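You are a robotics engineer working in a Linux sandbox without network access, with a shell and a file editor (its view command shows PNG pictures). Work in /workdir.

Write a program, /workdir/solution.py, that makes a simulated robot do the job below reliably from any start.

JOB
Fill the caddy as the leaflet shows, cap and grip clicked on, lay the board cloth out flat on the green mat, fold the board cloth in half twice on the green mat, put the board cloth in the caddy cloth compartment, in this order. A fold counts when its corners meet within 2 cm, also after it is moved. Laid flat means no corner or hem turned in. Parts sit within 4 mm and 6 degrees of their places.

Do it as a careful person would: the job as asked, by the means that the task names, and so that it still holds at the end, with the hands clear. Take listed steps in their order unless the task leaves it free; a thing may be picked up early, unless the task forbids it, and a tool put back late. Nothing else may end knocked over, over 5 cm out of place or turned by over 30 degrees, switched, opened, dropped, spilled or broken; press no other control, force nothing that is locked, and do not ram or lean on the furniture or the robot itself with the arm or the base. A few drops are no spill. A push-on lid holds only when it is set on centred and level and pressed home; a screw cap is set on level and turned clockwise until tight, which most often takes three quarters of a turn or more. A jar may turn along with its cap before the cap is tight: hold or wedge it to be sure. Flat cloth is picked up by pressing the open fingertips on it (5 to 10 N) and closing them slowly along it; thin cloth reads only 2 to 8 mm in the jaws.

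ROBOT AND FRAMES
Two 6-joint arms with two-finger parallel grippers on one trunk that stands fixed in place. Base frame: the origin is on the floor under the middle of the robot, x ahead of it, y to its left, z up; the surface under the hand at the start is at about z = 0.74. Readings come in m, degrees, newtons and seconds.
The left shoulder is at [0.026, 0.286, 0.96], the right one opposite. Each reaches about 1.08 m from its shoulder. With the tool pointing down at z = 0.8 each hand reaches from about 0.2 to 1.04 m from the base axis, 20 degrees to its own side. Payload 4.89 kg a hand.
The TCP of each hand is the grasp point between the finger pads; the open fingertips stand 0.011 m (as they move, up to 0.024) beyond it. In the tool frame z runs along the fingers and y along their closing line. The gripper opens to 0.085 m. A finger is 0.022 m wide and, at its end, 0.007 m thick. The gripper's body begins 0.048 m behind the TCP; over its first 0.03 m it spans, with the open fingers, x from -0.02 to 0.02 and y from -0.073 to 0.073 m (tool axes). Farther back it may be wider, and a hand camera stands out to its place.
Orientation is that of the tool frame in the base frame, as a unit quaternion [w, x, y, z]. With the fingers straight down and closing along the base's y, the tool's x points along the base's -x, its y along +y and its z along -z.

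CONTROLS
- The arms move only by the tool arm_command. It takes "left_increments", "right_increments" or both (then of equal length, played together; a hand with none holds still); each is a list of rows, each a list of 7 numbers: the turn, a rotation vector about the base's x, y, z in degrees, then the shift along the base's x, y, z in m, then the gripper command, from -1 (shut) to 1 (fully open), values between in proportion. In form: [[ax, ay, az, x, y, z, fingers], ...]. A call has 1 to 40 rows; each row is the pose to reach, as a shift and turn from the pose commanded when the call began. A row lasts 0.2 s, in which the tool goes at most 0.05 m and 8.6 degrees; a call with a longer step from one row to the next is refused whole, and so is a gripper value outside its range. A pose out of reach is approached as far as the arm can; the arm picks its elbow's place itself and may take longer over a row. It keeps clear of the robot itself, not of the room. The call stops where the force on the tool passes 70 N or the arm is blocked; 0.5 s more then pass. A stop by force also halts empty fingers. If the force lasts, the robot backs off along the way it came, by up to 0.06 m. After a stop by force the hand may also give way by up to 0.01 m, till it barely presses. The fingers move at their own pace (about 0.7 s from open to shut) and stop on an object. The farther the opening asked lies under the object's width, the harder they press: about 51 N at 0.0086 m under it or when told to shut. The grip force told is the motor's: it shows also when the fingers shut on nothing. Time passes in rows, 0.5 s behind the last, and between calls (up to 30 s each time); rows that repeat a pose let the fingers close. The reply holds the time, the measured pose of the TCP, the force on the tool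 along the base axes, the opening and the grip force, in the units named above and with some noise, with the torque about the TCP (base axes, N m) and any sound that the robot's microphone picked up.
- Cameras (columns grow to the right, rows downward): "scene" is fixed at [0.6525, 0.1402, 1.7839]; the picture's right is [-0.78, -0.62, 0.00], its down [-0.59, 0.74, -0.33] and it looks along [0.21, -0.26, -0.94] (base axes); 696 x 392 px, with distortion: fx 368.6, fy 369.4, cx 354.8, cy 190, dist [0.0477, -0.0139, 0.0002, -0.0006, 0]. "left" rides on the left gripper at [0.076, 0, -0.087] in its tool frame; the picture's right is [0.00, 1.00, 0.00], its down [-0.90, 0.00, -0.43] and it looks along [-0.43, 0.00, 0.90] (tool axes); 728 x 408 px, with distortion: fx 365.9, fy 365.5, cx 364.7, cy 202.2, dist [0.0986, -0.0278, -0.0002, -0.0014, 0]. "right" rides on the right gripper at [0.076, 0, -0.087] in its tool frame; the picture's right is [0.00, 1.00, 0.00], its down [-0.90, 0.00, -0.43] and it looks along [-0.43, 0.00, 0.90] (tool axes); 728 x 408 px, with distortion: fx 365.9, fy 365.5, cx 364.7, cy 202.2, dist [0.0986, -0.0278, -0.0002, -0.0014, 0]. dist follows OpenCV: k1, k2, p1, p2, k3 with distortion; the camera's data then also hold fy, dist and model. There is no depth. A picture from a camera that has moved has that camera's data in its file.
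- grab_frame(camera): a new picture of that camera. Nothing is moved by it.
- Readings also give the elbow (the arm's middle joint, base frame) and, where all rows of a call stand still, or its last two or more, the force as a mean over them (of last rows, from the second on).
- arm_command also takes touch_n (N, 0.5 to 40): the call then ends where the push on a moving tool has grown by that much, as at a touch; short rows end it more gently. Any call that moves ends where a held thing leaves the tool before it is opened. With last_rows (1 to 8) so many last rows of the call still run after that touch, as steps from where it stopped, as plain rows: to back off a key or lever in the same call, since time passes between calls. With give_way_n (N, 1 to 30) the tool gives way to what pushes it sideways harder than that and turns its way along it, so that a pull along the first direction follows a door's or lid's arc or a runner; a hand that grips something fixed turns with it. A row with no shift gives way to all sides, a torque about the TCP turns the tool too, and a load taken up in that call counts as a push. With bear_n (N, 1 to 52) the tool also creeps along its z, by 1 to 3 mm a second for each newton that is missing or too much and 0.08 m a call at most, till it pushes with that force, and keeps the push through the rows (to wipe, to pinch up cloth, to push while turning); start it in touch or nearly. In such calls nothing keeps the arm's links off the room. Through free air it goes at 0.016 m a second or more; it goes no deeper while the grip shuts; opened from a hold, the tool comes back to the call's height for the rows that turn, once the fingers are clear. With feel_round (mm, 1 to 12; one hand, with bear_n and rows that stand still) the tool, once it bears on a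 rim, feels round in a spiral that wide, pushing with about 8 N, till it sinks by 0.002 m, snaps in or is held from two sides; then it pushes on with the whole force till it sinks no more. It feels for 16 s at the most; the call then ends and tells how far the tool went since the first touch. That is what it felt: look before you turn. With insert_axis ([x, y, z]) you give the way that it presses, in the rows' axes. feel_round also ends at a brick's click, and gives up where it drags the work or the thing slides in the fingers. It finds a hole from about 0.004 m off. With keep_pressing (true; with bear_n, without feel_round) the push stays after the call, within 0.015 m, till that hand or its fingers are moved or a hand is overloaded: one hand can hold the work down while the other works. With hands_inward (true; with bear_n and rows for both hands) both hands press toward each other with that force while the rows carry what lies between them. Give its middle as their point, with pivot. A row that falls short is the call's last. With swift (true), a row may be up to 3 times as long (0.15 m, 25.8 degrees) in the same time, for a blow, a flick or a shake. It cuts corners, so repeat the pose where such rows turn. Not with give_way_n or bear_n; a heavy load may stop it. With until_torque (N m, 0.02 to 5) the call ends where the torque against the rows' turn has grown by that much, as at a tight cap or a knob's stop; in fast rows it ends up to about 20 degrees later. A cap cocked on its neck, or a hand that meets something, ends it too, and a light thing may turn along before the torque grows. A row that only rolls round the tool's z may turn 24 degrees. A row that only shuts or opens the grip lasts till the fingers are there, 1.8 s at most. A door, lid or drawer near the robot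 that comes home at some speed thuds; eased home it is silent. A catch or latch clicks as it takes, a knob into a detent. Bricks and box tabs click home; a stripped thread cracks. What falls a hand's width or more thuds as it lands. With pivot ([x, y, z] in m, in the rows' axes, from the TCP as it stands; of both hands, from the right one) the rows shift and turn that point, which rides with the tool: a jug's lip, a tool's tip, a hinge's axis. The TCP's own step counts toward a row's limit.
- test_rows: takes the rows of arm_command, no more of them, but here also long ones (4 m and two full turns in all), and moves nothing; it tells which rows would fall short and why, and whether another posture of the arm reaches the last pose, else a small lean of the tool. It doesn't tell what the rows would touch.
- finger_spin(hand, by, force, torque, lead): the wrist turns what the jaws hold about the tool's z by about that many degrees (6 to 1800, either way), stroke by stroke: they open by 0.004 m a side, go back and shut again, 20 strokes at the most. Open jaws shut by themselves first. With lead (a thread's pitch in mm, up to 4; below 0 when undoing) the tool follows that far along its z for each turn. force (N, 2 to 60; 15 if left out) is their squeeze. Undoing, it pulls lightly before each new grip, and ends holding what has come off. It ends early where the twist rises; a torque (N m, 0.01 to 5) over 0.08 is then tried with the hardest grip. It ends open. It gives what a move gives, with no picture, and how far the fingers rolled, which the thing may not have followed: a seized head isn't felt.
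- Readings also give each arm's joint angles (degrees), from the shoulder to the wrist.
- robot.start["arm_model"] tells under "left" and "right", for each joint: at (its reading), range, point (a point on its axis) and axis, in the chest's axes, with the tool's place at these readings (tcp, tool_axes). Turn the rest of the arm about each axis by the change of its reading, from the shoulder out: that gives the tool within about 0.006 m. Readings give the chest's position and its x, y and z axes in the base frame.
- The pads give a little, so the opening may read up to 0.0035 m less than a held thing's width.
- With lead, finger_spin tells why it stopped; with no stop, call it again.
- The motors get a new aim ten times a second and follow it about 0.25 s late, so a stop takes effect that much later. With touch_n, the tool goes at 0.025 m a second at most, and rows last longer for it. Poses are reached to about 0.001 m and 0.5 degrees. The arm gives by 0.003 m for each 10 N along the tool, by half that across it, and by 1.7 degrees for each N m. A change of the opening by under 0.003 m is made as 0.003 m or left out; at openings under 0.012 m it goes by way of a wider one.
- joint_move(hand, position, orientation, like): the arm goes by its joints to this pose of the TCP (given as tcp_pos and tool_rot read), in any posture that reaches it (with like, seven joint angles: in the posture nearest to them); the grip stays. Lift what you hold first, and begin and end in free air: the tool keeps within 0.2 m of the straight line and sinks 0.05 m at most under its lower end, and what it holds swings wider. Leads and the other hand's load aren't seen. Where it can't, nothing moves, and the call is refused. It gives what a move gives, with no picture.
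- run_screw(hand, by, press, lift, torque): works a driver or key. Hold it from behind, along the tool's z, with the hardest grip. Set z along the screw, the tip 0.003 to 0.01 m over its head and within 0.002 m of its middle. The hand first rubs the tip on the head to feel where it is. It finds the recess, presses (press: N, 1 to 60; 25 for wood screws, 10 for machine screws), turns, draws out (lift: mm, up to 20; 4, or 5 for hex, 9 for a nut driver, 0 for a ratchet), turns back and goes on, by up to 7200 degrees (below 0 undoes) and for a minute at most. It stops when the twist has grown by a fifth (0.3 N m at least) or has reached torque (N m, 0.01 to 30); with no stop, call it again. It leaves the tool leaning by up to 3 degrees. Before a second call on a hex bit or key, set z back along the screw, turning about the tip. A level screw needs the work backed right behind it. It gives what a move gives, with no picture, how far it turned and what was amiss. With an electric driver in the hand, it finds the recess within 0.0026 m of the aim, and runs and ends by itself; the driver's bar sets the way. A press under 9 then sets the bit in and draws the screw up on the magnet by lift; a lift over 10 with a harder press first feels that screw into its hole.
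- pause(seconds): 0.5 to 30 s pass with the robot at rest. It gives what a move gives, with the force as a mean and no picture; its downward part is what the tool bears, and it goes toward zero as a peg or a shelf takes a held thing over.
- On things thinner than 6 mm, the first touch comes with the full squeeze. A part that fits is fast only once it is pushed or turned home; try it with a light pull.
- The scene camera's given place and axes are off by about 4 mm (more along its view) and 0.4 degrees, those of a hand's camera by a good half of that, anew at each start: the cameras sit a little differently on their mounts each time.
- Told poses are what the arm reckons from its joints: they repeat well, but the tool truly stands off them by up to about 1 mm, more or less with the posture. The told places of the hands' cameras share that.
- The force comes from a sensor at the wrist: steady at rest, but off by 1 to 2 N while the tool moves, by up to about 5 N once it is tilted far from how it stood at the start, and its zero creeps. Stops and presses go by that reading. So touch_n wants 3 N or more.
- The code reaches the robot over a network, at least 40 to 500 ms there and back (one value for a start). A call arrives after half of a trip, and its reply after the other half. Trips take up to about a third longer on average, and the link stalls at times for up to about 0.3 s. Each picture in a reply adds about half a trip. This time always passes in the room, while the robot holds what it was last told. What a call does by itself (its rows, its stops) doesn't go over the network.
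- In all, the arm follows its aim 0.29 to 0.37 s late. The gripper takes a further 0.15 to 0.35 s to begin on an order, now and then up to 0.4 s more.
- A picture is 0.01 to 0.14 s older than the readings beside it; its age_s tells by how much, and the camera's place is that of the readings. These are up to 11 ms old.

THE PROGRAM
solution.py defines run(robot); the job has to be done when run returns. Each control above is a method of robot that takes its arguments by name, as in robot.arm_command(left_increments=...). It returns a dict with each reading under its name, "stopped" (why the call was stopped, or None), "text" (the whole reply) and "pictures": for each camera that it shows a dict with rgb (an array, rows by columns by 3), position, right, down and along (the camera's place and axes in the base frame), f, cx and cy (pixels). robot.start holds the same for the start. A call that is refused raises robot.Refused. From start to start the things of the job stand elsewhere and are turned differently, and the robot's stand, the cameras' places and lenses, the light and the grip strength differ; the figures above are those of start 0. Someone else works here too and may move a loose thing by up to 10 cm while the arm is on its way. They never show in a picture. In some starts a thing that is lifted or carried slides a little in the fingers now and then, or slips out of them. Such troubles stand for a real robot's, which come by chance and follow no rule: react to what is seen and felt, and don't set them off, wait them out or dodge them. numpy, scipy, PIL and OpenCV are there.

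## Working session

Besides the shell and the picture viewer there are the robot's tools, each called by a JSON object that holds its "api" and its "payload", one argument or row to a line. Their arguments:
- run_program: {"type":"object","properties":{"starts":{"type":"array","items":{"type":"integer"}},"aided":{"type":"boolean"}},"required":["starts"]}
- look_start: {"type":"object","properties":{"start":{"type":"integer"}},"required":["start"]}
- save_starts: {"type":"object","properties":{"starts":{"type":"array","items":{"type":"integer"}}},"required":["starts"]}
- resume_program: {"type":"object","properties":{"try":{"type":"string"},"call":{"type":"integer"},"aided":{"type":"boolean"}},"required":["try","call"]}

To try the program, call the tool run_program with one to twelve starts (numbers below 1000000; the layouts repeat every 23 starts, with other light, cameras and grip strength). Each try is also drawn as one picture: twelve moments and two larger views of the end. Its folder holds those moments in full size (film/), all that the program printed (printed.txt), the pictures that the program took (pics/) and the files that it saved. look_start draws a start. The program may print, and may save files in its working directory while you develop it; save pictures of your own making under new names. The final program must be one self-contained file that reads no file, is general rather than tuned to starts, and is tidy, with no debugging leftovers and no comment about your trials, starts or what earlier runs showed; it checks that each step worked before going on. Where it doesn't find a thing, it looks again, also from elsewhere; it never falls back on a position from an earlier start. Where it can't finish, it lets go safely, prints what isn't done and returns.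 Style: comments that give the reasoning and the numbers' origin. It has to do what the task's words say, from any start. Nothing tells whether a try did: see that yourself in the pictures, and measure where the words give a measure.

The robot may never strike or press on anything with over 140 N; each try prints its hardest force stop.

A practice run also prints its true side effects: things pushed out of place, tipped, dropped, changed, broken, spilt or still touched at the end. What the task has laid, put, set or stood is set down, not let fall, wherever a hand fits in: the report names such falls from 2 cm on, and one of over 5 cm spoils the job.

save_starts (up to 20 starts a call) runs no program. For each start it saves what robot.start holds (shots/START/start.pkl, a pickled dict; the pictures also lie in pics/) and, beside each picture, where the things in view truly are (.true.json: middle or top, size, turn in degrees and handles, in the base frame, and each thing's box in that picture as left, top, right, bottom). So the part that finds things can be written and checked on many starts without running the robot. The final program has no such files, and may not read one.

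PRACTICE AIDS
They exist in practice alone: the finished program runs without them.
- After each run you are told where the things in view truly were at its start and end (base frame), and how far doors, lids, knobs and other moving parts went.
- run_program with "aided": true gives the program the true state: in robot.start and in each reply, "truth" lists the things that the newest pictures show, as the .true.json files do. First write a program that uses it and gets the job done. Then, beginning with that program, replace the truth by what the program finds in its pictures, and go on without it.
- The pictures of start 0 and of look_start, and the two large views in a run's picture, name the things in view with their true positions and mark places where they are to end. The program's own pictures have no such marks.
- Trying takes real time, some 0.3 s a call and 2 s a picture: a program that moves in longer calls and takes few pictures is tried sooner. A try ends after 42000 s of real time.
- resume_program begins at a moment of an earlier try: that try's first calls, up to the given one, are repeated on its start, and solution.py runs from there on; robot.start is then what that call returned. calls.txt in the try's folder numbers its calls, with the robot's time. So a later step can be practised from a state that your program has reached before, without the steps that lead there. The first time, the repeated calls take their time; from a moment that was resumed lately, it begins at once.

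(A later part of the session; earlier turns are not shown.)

```bash
cd /workdir; ls src dev; wc -l src/*.py; cat src/a_base.py
```

```text
dev:
a.png
b.png
b.sh
back.py
build.sh
c1.py
cases.py
chk.py
chk_heap.py
cl.py
core.py
cp.py
curl.py
curl2.py
curl3.py
cy2.py
cyc.py
e1.py
e10.py
e11.py
e12.py
e13.py
e14.py
e15.py
e16.py
e17.py
e18.py
e19.py
e2.py
e20.py
e21.py
e22.py
e23.py
e3.py
e4.py
e5.py
e6.py
e7.py
e8.py
e9.py
ev.py
f_cloth_v1.py
g1.py
g2.py
k1.py
k2.py
k3.py
k4.py
k5.py
k6.py
k7.py
lay.py
layers.py
lf.py
lib0.py
m1.py
m2.py
mont.py
off.py
pics.py
pin.py
rect.py
rows.py
seq.py
sheet.py
sheet0.png
sheet1.png
sheet2.png
sheet3.png
showc.py
sol065.py
src_076
src_077
src_079
src_080
src_085
src_089
src_091
stacks.py
sub.py
t_carry_corner.py
tile.py
tm.py
v.py
v1.py
v10.py
v11.py
v12.py
v2.py
v3.py
v4.py
v5.py
v6.py
v7.py
v8.py
v9.py
w1.py
w2.py
w3.py
w4.py
x.py
x2.py

src:
a_base.py
b_things.py
c_eyes.py
c_see.py
d_kit.py
e_shape.py
f_cloth.py
g_run.py
t_all.py
t_cloth.py
t_drag.py
t_draw.py
t_drop.py
t_f.py
t_kit.py
t_lab.py
t_lib.py
t_res.py
t_survey.py
t_truth.py
t_x.py
z_dbg.py
   292 src/a_base.py
   154 src/b_things.py
   277 src/c_eyes.py
   235 src/c_see.py
   529 src/d_kit.py
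   140 src/e_shape.py
   606 src/f_cloth.py
    19 src/g_run.py
    11 src/t_all.py
    13 src/t_cloth.py
     7 src/t_drag.py
    19 src/t_draw.py
    23 src/t_drop.py
    15 src/t_f.py
     8 src/t_kit.py
    20 src/t_lab.py
    38 src/t_lib.py
    11 src/t_res.py
    24 src/t_survey.py
    46 src/t_truth.py
    21 src/t_x.py
    18 src/z_dbg.py
  2526 total
"""Fill the board-care caddy, then spread, fold and stow the board cloth.

Lengths are in metres, angles in degrees, forces in newtons, all in the base frame.
A pose is a pair (position, rotation matrix).
"""
import re
from collections import namedtuple
from itertools import permutations, product

import cv2
import numpy as np
from scipy.optimize import linear_sum_assignment
from scipy.spatial.transform import Rotation
np.set_printoptions(precision=4, suppress=True, linewidth=170)  #DBG

LEFT, RIGHT = HANDS = ('left', 'right')
SIDE = {LEFT: -1, RIGHT: 1}
TABLE = 0.74
UP, DOWN = np.array([0., 0., 1.]), [0, 0, -1]


class Trouble(Exception):
    """A step that did not work, even after it was tried again."""


# ---------------------------------------------------------------- geometry

def unit(v):
    v = np.asarray(v, float)
    return v / np.maximum(np.linalg.norm(v, axis=-1, keepdims=True), 1e-12)


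def norm(v):
    return np.linalg.norm(v, axis=-1)


def turn(vector):
    return Rotation.from_rotvec(vector, degrees=True).as_matrix()


def turn_of(R):
    return Rotation.from_matrix(R).as_rotvec(degrees=True)


def rx(angle):
    return turn(np.multiply.outer(angle, [1., 0., 0.]))


def ry(angle):
    return turn(np.multiply.outer(angle, [0., 1., 0.]))


def rz(angle):
    return turn(np.multiply.outer(angle, UP))


def at(xy, z):
    return np.array([xy[0], xy[1], z], float)


def bearing(v):
    return np.degrees(np.arctan2(v[1], v[0]))


def heading(angle):
    return np.array([np.cos(np.radians(angle)), np.sin(np.radians(angle))])


def wrap(angle, period=360):
    return (angle + period / 2) % period - period / 2


def grid(*axes):
    """Every combination of the given values, one to a row."""
    return np.stack(np.meshgrid(*axes, indexing='ij'), -1).reshape(-1, len(axes)).astype(float)


def between(a, b, share):
    """The pose that lies this share of the way from one to the other."""
    return a[0] + share * (b[0] - a[0]), turn(share * turn_of(b[1] @ a[1].T)) @ a[1]


def tool(spin=0., lean=0., roll=0.):
    """Fingers down, leaning toward the bearing `spin`, with the camera on the side behind."""
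    return rz(spin) @ ry(-np.asarray(lean)) @ rx(roll) @ np.diag([-1., 1., -1.])


# ---------------------------------------------------------------- the arms' shape

# From robot.start["arm_model"]: the first joints stand here, upper arm and forearm span 0.817,
# the wrist is set off by 0.134 and 0.1, and the TCP lies 0.242 beyond it.
BASE = {LEFT: np.array([0.06, 0.42, 0.96]), RIGHT: np.array([0.06, -0.42, 0.96])}
MAX_STRETCH, MAX_ROLL = 0.806, 172
CAMERA, SIGHT = np.array([0.076, 0., -0.087]), unit([-0.43, 0., 0.90])
OPEN = 0.085


def wrist(hand, p, z):
    """The wrist's centre, the normal of the arm's plane and the middle wrist joint's axis."""
    centre = p - 0.242 * z
    d = centre - BASE[hand]
    offset = np.arcsin(np.minimum(0.134 / np.hypot(d[..., 0], d[..., 1]), 1))
    swing = np.arctan2(d[..., 1], d[..., 0]) - SIDE[hand] * offset
    normal = np.stack([-np.sin(swing), np.cos(swing), 0 * swing], -1)
    return centre, normal, unit(np.cross(z, normal))


def posture(hand, p, R):
    """How far the arm is stretched, and how far its last joint is rolled."""
    z, x = R[..., 2], R[..., 0]
    centre, normal, axis = wrist(hand, p, z)
    stretch = norm(centre - 0.1 * axis - SIDE[hand] * 0.134 * normal - BASE[hand])
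    return stretch, np.degrees(np.arctan2((np.cross(axis, x) * z).sum(-1), -(axis * x).sum(-1)))


def in_reach(hand, p, R):
    stretch, roll = posture(hand, p, R)
    return (stretch < MAX_STRETCH) & (abs(roll) < MAX_ROLL)


def rolled(hand, p, z, roll):
    """The orientation that has its fingers along z and the last joint at that roll."""
    x = turn(-z * roll) @ -wrist(hand, p, z)[2]
    return np.stack([x, np.cross(z, x), z], -1)


def tip(gap):
    """How far the fingertips stand beyond the TCP: they swing on 57 mm links, 11 to 24.5 mm."""
    return -0.0323 + np.sqrt(0.057 ** 2 - (gap / 2 - 0.005) ** 2)


def clearance(hand, p, R, gap, balls):
    """For each pose, the least room between the hand or forearm and the balls (x, y, z, radius)."""
    if not len(balls):
        return np.ones(len(p))
    X = balls[:, :3].astype(np.float32)
    q = ((X - p[:, None]) @ R).astype(np.float32)
    q[..., 1] = abs(q[..., 1])

    def box(low, high):
        return norm(np.maximum(np.maximum(np.float32(low) - q, q - np.float32(high)), 0))

    def link(a, b):
        d, e = X - a[:, None], (b - a)[:, None]
        share = np.clip((d * e).sum(-1) / (e * e).sum(-1), 0, 1)
        return norm(d - share[..., None] * e) - 0.045

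    centre, normal, axis = wrist(hand, p, R[..., 2])
    bend = centre - 0.1 * axis
    forearm = bend - SIDE[hand] * 0.134 * normal
    barrel = np.hypot(np.maximum(norm(q[..., :2]) - 0.039, 0),
                      np.maximum(abs(q[..., 2] + 0.18) - 0.105, 0))
    room = np.min([box([-0.011, gap / 2, -0.03], [0.011, gap / 2 + 0.012, tip(gap)]),  # fingers
                   box([-0.02, 0, -0.08], [0.02, gap / 2 + 0.03, -0.03]),              # knuckles
                   box([0.03, 0, -0.125], [0.10, 0.022, -0.07]),                       # camera
                   box([-0.056, 0, -0.128], [0, 0.018, -0.084]),                       # plug box
                   barrel, link(centre + 0.02 * axis, bend), link(bend, forearm),
                   link(forearm, forearm + 0.2 * unit(BASE[hand] - forearm))], 0)
    return (room - balls[:, 3]).min(1)


def lowest(p, R, gap):
    """The height of the hand's lowest point."""
    corners = np.vstack([grid([-0.011, 0.011], [-gap / 2 - 0.007, gap / 2 + 0.007], [tip(gap)]),
                         grid([-0.02, 0.02], [-gap / 2 - 0.03, gap / 2 + 0.03], [-0.03]),
                         grid([-0.056, 0.10], [-0.022, 0.022], [-0.075]),
                         grid([-0.04, 0.04], [-0.04, 0.04], [-0.08, -0.28])])
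    return p[..., 2] + (R[..., 2, :] @ corners.T).min(-1)


# ---------------------------------------------------------------- moving

class Arms:
    """Moves to poses in the base frame, on top of the robot's rows of increments."""

    def __init__(self, robot):
        self.robot, self.last = robot, robot.start
        self.gap = {hand: OPEN for hand in HANDS}   # the openings asked for
        self.heard = ''
        self.rest = {}      # the rows that a stop has left over

    def pos(self, hand):
        return np.array(self.last[hand + '_tcp_pos'])

    def rot(self, hand):
        return Rotation.from_quat(np.roll(self.last[hand + '_tool_rot'], -1)).as_matrix()

    def pose(self, hand):
        return self.pos(hand), self.rot(hand)

    def opening(self, hand):
        return self.last[hand + '_finger_gap']

    def force(self, hand):
        return np.array(self.last.get(hand + '_mean force', self.last[hand + '_force']))

    def torque(self, hand):
        return np.array(self.last[hand + '_wrist_torque'])

    def send(self, paths, gaps=None, **options):
        """Play one pose to a row for each hand. True if every row was reached."""
        gaps, done = gaps or {}, 0
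        count = len(next(iter(paths.values())))
        finished = True
        while done < count and finished:
            rows = {}
            for hand, path in paths.items():
                p0, R0 = self.pose(hand)
                rows[hand] = []
                for k in range(done, min(done + 40, count)):
                    swing = turn_of(path[k][1] @ R0.T)
                    if norm(swing) > 165:   # a rotation vector would jump at half a turn
                        break
                    gap = gaps[hand][k] if hand in gaps else self.gap[hand]
                    rows[hand].append([*map(float, swing), *map(float, path[k][0] - p0),
                                       float(np.clip(2 * gap / OPEN - 1, -1, 1))])
            size = min(map(len, rows.values()))
            self.last = self.robot.arm_command(
                **{hand + '_increments': rows[hand][:size] for hand in rows}, **options)
            stop = re.search(r'row (\d+)', self.last['stopped'] or '')
            done += int(stop[1]) - 1 if stop else size
            self.heard += ''.join(line for line in self.last['text'].splitlines() if 'heard' in line)
            finished = not self.last['stopped'] and 'out of reach' not in self.last['text']
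            self.tell(options)  #DBG
        self.gap.update({hand: gaps[hand][-1] for hand in gaps})
        self.rest = {hand: path[done:] for hand, path in paths.items()}
        return finished

    def tell(self, options):  #DBG
        for l in self.last['text'].split('\n'):  #DBG
            if 'force on the tool changed' in l or ('touch_n' in options and 'touch' in l and 'sound' not in l): continue  #DBG
            if any(w in l for w in ('reach', 'sound', 'heard', 'stopped', 'click', 'went', 'left the', 'meet')): dbg('   !', self.last['time'], l[:230])  #DBG

    def go(self, ways, step=0.045, hold=0, ease=False, **options):
        """Move each hand through its poses in straight lines, `step` to a row.

        The last joint's roll is blended, so that it never winds past its end. `hold` rows of
        standing still follow. An orientation of None keeps the one before.
        """
        ways = {hand: [way] if isinstance(way, tuple) else way for hand, way in ways.items()}
        paths = {hand: [] for hand in ways}
        now = {hand: self.pose(hand) for hand in ways}
        for leg in zip(*ways.values()):
            goal = {hand: (np.array(p, float), now[hand][1] if R is None else R)
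                    for hand, (p, R) in zip(ways, leg)}
            rolls = {hand: (posture(hand, *now[hand])[1], posture(hand, *goal[hand])[1])
                     for hand in ways}
            count = 1
            for hand in ways:
                length = norm(goal[hand][0] - now[hand][0])
                swing = np.degrees(np.arccos(min(1, now[hand][1][:, 2] @ goal[hand][1][:, 2])))
                # A row may turn by 8.6 degrees; the arm's own swing adds to the roll.
                count = max(count, length / step,
                            (abs(rolls[hand][1] - rolls[hand][0]) + swing) / 7.5 + 15 * length)
            count = int(np.ceil(count * (1.5 if ease else 1)))
            before = now
            for t in np.arange(1, count + 1) / count:
                t, row = t * t * (3 - 2 * t) if ease else t, {}
                for hand in ways:
                    (p0, R0), (p1, R1), (roll0, roll1) = now[hand], goal[hand], rolls[hand]
                    p, z = p0 + t * (p1 - p0), unit(R0[:, 2] + t * (R1[:, 2] - R0[:, 2]))
                    row[hand] = p, rolled(hand, p, z, roll0 + t * (roll1 - roll0))
                # With the wrist nearly straight, the hand can turn faster still.
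                parts = 1 + max(norm(turn_of(row[hand][1] @ before[hand][1].T)) for hand in ways) // 8.2
                for hand in ways:
                    paths[hand] += [between(before[hand], row[hand], k / parts) for k in np.arange(parts) + 1]
                before = row
            now = goal
        return self.send({hand: path + path[-1:] * hold for hand, path in paths.items()}, **options)

    def move(self, hand, *poses, **options):
        return self.go({hand: list(poses)}, **options)

    def travel(self, hand, *poses):
        """Move through free air, and come to rest."""
        if not self.move(hand, *poses, hold=1) and self.last['stopped']:
            raise Trouble(f'the {hand} hand was stopped on its way')

    def shift(self, hand, by, **options):
        return self.move(hand, (self.pos(hand) + by, None), **options)

    def grip(self, gaps, rows=1, hold=0, **options):
        """Bring the jaws to these openings, evenly over so many rows."""
        steps = {hand: [*np.linspace(self.gap[hand], gap, rows + 1)[1:], *[gap] * hold]
                 for hand, gap in gaps.items()}
        return self.send({hand: [self.pose(hand)] * (rows + hold) for hand in gaps}, steps, **options)

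    def picture(self, camera):
        reply = self.robot.grab_frame(camera=camera)
        self.truth = reply.get('truth')  #DBG
        keep(self, reply['pictures'][camera], camera)  #DBG
        return reply['pictures'][camera]
```

```bash
cd /workdir; sed -n 1,330p src/f_cloth.py
```

```text
# ---------------------------------------------------------------- spreading, folding, stowing

BITE = 0.04     # the opening with which the cloth is pinched
FINGER = 0.011  # half a finger's width


def tips(xyz, R, gap=0.):
    """The pose that has the middle between the fingertips at this point."""
    return np.array(xyz, float) - tip(gap) * R[:, 2], R


def hovering(xy, R, gap, distance=0.14):
    """From where the fingers come down on a spot: along their own axis, which keeps the two arms apart."""
    return tips(at(xy, MAT_Z) - distance * R[:, 2], R, gap)


class Pair:
    """The hands as one body: for each, its fingertips' place from their middle and its orientation."""

    def __init__(self, hands):
        self.hands = hands

    @classmethod
    def abreast(cls, width, spin, lean):
        return cls({hand: (np.array([0, -SIDE[hand] * width / 2, 0]), tool(SIDE[hand] * spin, lean))
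                    for hand in HANDS})

    def poses(self, x, y, z, tilt=0., spin=0.):
        """The hands' poses, with the fingers tilted forward by at least that, and more for reach."""
        for more in range(0, 40, 2):
            swing = ry(-tilt - more) @ rz(spin)
            poses = {hand: tips([x, y, z] + swing @ place, swing @ R) for hand, (place, R) in self.hands.items()}
            if all(posture(hand, *pose)[0] < MAX_STRETCH for hand, pose in poses.items()):
                break
        if more: dbg('   more tilt', x, y, z, tilt, more)  #DBG
        return poses

    def ways(self, stops):
        poses = [self.poses(*stop) for stop in stops]
        return {hand: [pose[hand] for pose in poses] for hand in self.hands}


class Spoilt(Exception):
    """A move went wrong, and the cloth has to be looked at anew."""


class Cloth:
    def __init__(self, arms, eyes, kit):
        self.arms, self.eyes, self.kit = arms, eyes, kit
        self.seen = None    # its latest outline
        self.tried = []     # where corners were pinched

    @property
    def y(self):
        return self.eyes.mat.p[1]

    # ---- looking

    def park(self, hand):
        if norm(self.arms.pos(hand) - PARK[hand][0]) > 0.01:
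            self.arms.gap[hand] = OPEN
            self.arms.travel(hand, PARK[hand])

    def calibrate(self):
        """Three views of the mat's edges tell how the left camera sits on its mount."""
        self.park(RIGHT)
        self.eyes.find_mat()
        pictures = self.eyes.around(LEFT, self.eyes.mat.p, 0.42, (90, 0, -90))
        self.eyes.mat = fit(self.eyes.mat, pictures, STANDING, reaches=(12, 8, 5, 3, 2.5), calibrate=True)
        dbg('mat', self.eyes.mat.p, self.eyes.mat.yaw, self.eyes.mat.match, self.eyes.mounts[LEFT])  #DBG

    def view(self, target, distance):
        """The hand that is nearer to the target, and its picture from above; the other keeps out of the way."""
        hand, other = (LEFT, RIGHT) if target[1] > self.y - 0.12 else (RIGHT, LEFT)
        self.park(other)
        self.arms.gap[hand] = OPEN
        return hand, self.eyes.look(hand, at(target, TABLE), SIDE[hand] * 90, distance)

    def whereabouts(self):
        plan = Plan([TABLE_EDGE - 0.05, self.y - 0.7], [1.15, self.y + 0.8], 0.004)
        for y in (0.2, -0.1, -0.4, 0.5):
            _, picture = self.view([0.8, self.y + y], 0.52)
            for patch in plan.patches(plan.votes([picture], 'orange', MAT_Z) > 0.5, 0.004, 0.01):
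                return patch.mean(0)
        raise Trouble('the cloth is nowhere to be seen')

    def look(self, target, distance, z=MAT_Z + 0.001):
        """Get the cloth's whole outline. Returns the hand that saw it."""
        for _ in range(5):
            hand, picture = self.view(target, distance)
            plan = Plan(np.subtract(target[:2], 0.3), np.add(target[:2], 0.3), 0.001)
            mask = plan.votes([picture], 'orange', z) > 0.5
            mask = cv2.morphologyEx(np.uint8(mask), cv2.MORPH_CLOSE, plan.disc(0.002))
            if mask.sum() * plan.cell ** 2 < 0.004:
                target = self.whereabouts()
                continue
            self.seen = Outline(plan, mask)
            self.audit(picture, plan, z)  #DBG
            shown = cv2.erode(picture.sample(plan.where(picture, z), picture.free), plan.disc(0.003), borderValue=0)
            if plan.read(shown, self.seen.xy).all():
                return hand
            target, distance = self.seen.middle, min(distance + 0.06, 0.58)
        raise Trouble('the cloth cannot be seen as a whole')

    def truth(self, tag, camera=None):  #DBG
        if camera and self.arms.robot.start.get('truth'): self.arms.picture(camera)  #DBG
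        for t in self.arms.truth or ():  #DBG
            if t['name'] == 'board cloth':  #DBG
                C = np.array(t['own_corners']); self.C = C; d = sorted(norm(a - b) for i, a in enumerate(C) for b in C[:i])  #DBG
                dbg('TRUE', tag, '%.0f' % self.arms.last['time'], C.round(3).tolist(), 'open', t['lies_open'], 'top', t['top_z'], 'pairs', (np.array(d) * 1000).round().astype(int).tolist())  #DBG
                return d  #DBG

    def audit(self, picture, plan, z):  #DBG
        o = self.seen; self.C = np.zeros((0, 3)); self.truth('look')  #DBG
        dbg('  seen area %.4f' % o.area, 'quad', o.quad.round(3).tolist(), 'sides', (o.sides * 1000).round().astype(int), 'missing', (o.missing * 1000).round().astype(int))  #DBG
        im = np.clip(picture.sample(plan.where(picture, z))[::-1, ::-1, ::-1] * 190, 0, 255).astype(np.uint8).copy()  #DBG
        px = lambda q: (int(len(im[0]) - 1 - (q[1] - plan.low[1]) / plan.cell), int(len(im) - 1 - (q[0] - plan.low[0]) / plan.cell))  #DBG
        for k, q in enumerate(self.C): cv2.circle(im, px(q), 5, (255, 0, 0), -1)  #DBG
        cv2.imwrite('t%03d.png' % _N[0], im)  #DBG

    # ---- the hands' moves

    def fingertips(self, hand):
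        return self.arms.pos(hand) + tip(0) * self.arms.rot(hand)[:, 2]

    def orientation(self, hand, places, spins, leans, gap):
        """The orientation nearest to the first spin and lean in which the hand gets to all the places."""
        options = [(abs(spin - spins[0]) + 0.7 * abs(lean - leans[0]), tool(spin, lean))
                   for spin in spins for lean in leans]
        obstacles = self.eyes.obstacles()
        for _, R in sorted(options, key=lambda option: option[0]):
            p = np.array([pose[0] for xy in places for pose in (tips(at(xy, TABLE), R, gap), hovering(xy, R, gap))])
            Rs = np.tile(R, (len(p), 1, 1))
            if in_reach(hand, p, Rs).all() and clearance(hand, p, Rs, gap, obstacles).min() > 0.006:
                return R
        return None

    def touch(self, spots, gap, over=0.016, distance=0.14):
        """Set the fingertips down on these spots: for each hand a place and an orientation."""
        arms = self.arms
        if any(R is None for _, R in spots.values()):
            raise Spoilt
        arms.gap.update({hand: gap for hand in spots})
        if not arms.go({hand: [hovering(xy, R, gap, distance), tips(at(xy, MAT_Z + over), R, gap)]
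                        for hand, (xy, R) in spots.items()}, hold=1):
            raise Spoilt
        for hand, (xy, R) in spots.items():
            arms.move(hand, tips(at(xy, TABLE - 0.005), R, gap), touch_n=4)

    def holding(self, hand):
        """The jaws read 0 when they are empty, 0.002 on a single ridge of cloth and 0.008 on a wad."""
        return 0.001 < self.arms.opening(hand) < 0.012

    def pinch(self, hands):
        """Close slowly while pressing on the cloth, which rises in a ridge between the fingers."""
        for rows, force in ((5, 8), (3, 4)):    # weak jaws stick on the mat until the push is eased
            self.arms.grip({hand: 0 for hand in hands}, rows=rows, hold=2, bear_n=force, insert_axis=DOWN)
            dbg('  pinched', [(h, self.fingertips(h).round(4).tolist(), self.arms.opening(h)) for h in hands])  #DBG
            if max(map(self.arms.opening, hands)) < 0.0045:
                break
        if not all(map(self.holding, hands)):
            raise Spoilt

    def carry(self, ways, **options):
        arms = self.arms
        done = arms.go(ways, **options)
        for _ in range(3):      # a wad that gives in the jaws stops the move too
            if 'left the tool' in (arms.last['stopped'] or '') and all(map(self.holding, ways)):
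                done = arms.send(arms.rest)
        if not done or not all(map(self.holding, ways)):
            dbg('LOST', [self.arms.opening(h) for h in ways], self.arms.last['stopped'])  #DBG
            raise Spoilt

    def let_go(self, gap, back):
        """Open, draw the fingers out of the cloth that way, and rise."""
        arms = self.arms
        arms.grip({hand: gap for hand in back}, rows=2)
        arms.go({hand: [(arms.pos(hand) + back[hand], None), (arms.pos(hand) + back[hand] + 0.1 * UP, None)]
                 for hand in back}, step=0.025)

    def along_fingers(self):
        return {hand: -0.04 * self.arms.rot(hand)[:, 2] for hand in HANDS}

    def lay_down(self, trailing):
        """After a slip: set down on the table whatever the hands still hold, and let go."""
        arms = self.arms
        held = [hand for hand in HANDS if self.holding(hand)]
        for hand in HANDS:
            if hand not in held and norm(arms.pos(hand) - PARK[hand][0]) > 0.01:
                self.let_go(0.05, {hand: 0.01 * UP})
                self.park(hand)
        if trailing and len(held) == 1 and self.fingertips(held[0])[2] > 0.79:
            self.trail(held[0])
        elif held:
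            down = min(0.765 - min(self.fingertips(hand)[2] for hand in held), 0)
            arms.go({hand: (arms.pos(hand) + down * UP, None) for hand in held}, step=0.02, touch_n=15)
            self.let_go(0.05, {hand: 0.01 * UP for hand in held})

    # ---- spreading

    def corner_grip(self, hand, corner, depth):
        """Leaning back a little, the fingers press with their inner edge, where the corner is wide enough."""
        xy = corner.xy + depth * corner.into
        R = self.orientation(hand, [xy], [bearing(corner.into)], (-4, -10, -16, -22, 6, 14, 22), BITE)
        return None if R is None or xy[0] < TABLE_EDGE + 0.03 else (xy, R)

    def take_corner(self, corners):
        """Pinch the first of these corners that is in reach and was not just tried. Returns it and the hand."""
        corners = sorted(corners, key=lambda corner: any(norm(corner.xy - xy) < 0.02 for xy in self.tried[-2:]))
        for corner, hand in product([*corners, *self.seen.spots()], HANDS):
            grips = [self.corner_grip(hand, corner, depth) for depth in (0.022, 0.035)]
            if None not in grips:
                break
        else:
            raise Trouble('the cloth is out of reach')
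        self.tried.append(corner.xy)
        self.park(RIGHT if hand == LEFT else LEFT)
        for xy, R in grips:
            self.touch({hand: (xy, R)}, BITE, over=0.06)
            try:
                self.pinch([hand])
                self.carry({hand: tips(at(xy, TABLE + 0.04), R)}, step=0.015, hold=1)
                return corner, hand
            except Spoilt:
                self.let_go(BITE, {hand: 0.01 * UP})
        raise Spoilt

    def open_out(self):
        """Draw a corner at one side away from the heap's long axis: its pleats open like a fan."""
        seen = self.seen
        middle, along = rectangle(seen.xy)
        home = np.array([0.78, self.y])

        def outward(corner):
            return heading(along + 90) * np.sign((corner.xy - middle) @ heading(along + 90))

        def worth(corner):
            return ((corner.xy - middle + 0.3 * (home - middle)) @ outward(corner)
                    - 0.3 * abs((corner.xy - middle) @ heading(along)) - 0.0012 * max(corner.angle - 105, 0))

        corner, hand = self.take_corner(sorted(seen.corners(), key=worth, reverse=True))
        start = corner.xy
        end = np.clip(start + 0.24 * unit(outward(corner) + 9 * (home - start)), home - [0.1, 0.1], home + [0.1, 0.3])
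        dbg('OPEN OUT', hand, start, end)  #DBG
        R = self.orientation(hand, [end], bearing(start - end) + np.array([0, 30, -30, 60, -60, 90, -90, 135, -135, 180]),
                             (0, 10, -10, 20, -20, 30), 0)
        if R is None:
            raise Spoilt
        self.carry({hand: [tips(at(end, TABLE + 0.03), R), tips(at(end, MAT_Z + 0.008), R)]}, step=0.025)
        self.let_go(0.05, {hand: 0.02 * UP})
        return (seen.middle + end) / 2

    def trail(self, hand):
        """Let it hang at full length (its diagonal is 0.41), and lay it down in a line.

        What touches down first hung lowest, so that end of the line is a true corner. The left hand
        lays it aslant, with that end where it reaches best.
        """
        arms = self.arms
        start, end = ([0.88, 0.38], [0.67, 0.02]) if hand == LEFT else ([0.88, self.y], [0.66, self.y + 0.05])
        alone = Pair({hand: (np.zeros(3), tool())})
        p = arms.pos(hand)
        above = at(p + 0.05 * unit(BASE[hand] - p), max(p[2], 0.98))    # the reach is shorter up there
        self.carry({hand: [(above, None), alone.poses(*start, 1.18, 35)[hand]]}, step=0.03, hold=5)
        self.carry(alone.ways([(*start, 1.14, 35), (*end, 0.765, 10)]), step=0.025)
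        self.let_go(0.05, {hand: 0.02 * UP})
        return np.add(start, end) / 2

    def shake_out(self):
        """Hang it from an outlying corner; from a true one, that leaves it with nothing but pleats."""
        middle = self.seen.xy.mean(0)
        _, hand = self.take_corner(sorted(self.seen.corners(), key=lambda corner: (
            -norm(corner.xy - middle) - 0.5 * (corner.xy - middle) @ heading(60))))
        dbg('SHAKE OUT', hand)  #DBG
        return self.trail(hand)

    def end_grips(self):
        """Grips on two opposite corners: only those can lie so far apart."""
        pairs = [(a, b) for a, b in permutations(self.seen.corners(), 2)
                 if norm(a.xy - b.xy) > 0.355 and a.xy[1] - b.xy[1] > 0.15]
        for ends in sorted(pairs, key=lambda ends: -norm(ends[0].xy - ends[1].xy)):
            grips = {hand: self.corner_grip(hand, corner, 0.028) for hand, corner in zip(HANDS, ends)}
            if None not in grips.values():
                return grips

    def hem_grip(self, hand, stretch, inward):
        """A grip near the start of this stretch of border that raises a ridge along it."""
        for k in range(18, 80, 4):
            along = unit(stretch[k + 40] - stretch[k - 8])
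            across = inward * np.array([-along[1], along[0]])
            xy = stretch[k] + (0.008 + BITE / 2) * across
            # Both fingers have to be on the cloth with their whole width.
            if all(self.seen.depth(xy + side * (BITE / 2 + 0.002) * across - FINGER * along) > 0.004 for side in (-1, 1)):
                R = self.orientation(hand, [xy], bearing(along) + np.array([0, 12, -12, 24, -24]),
                                     (12, 6, 18, 0, 24, -6, -12, -18), BITE)
                return None if R is None else (xy, R)

    def hem_grips(self):
        """Grips on both ends of a hem, if one is to be seen that the hands reach."""
        if self.seen.area < 0.031:
            return None     # a heap's border is all folds
        # What hung free in the last lay is now on the far side.
        hems = [hem for hem in self.seen.hems() if hem[0] < 3.5 and hem[1][:, 0].min() > TABLE_EDGE + 0.04]
        for odd, stretch in sorted(hems, key=lambda hem: hem[0] - 6 * hem[1][:, 0].mean()):
            ends = sorted([(stretch, 1), (stretch[::-1], -1)], key=lambda end: -end[0][0, 1])
            grips = {hand: self.hem_grip(hand, *end) for hand, end in zip(HANDS, ends)}
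            dbg('hem %.1f' % odd, [e[0][0].round(3).tolist() for e in ends], [g is not None for g in grips.values()])  #DBG
            # One behind the other, the hands would be in each other's way.
            if None not in grips.values() and grips[LEFT][0][1] - grips[RIGHT][0][1] > 0.07:
                return grips

    def stretch(self):
        """Draw the hands apart until the held edge is taut; returns a width that is just slack."""
        arms = self.arms

        def pull():
            return (arms.force(RIGHT)[1] - arms.force(LEFT)[1]) / 2

        slack = pull()
        for _ in range(30):
            width = self.fingertips(LEFT)[1] - self.fingertips(RIGHT)[1]
            if pull() - slack > 3.5 or width > 0.38:
                break
            self.carry({hand: (arms.pos(hand) - [0, SIDE[hand] * 0.004, 0], None) for hand in HANDS}, hold=2)
        dbg('  stretched', width, pull() - slack, [arms.opening(h) for h in HANDS])  #DBG
        return width - 0.006

    def hang_and_lay(self, grips):
        """Lift the cloth with both hands, stretch it, and lay it toward the robot.
```

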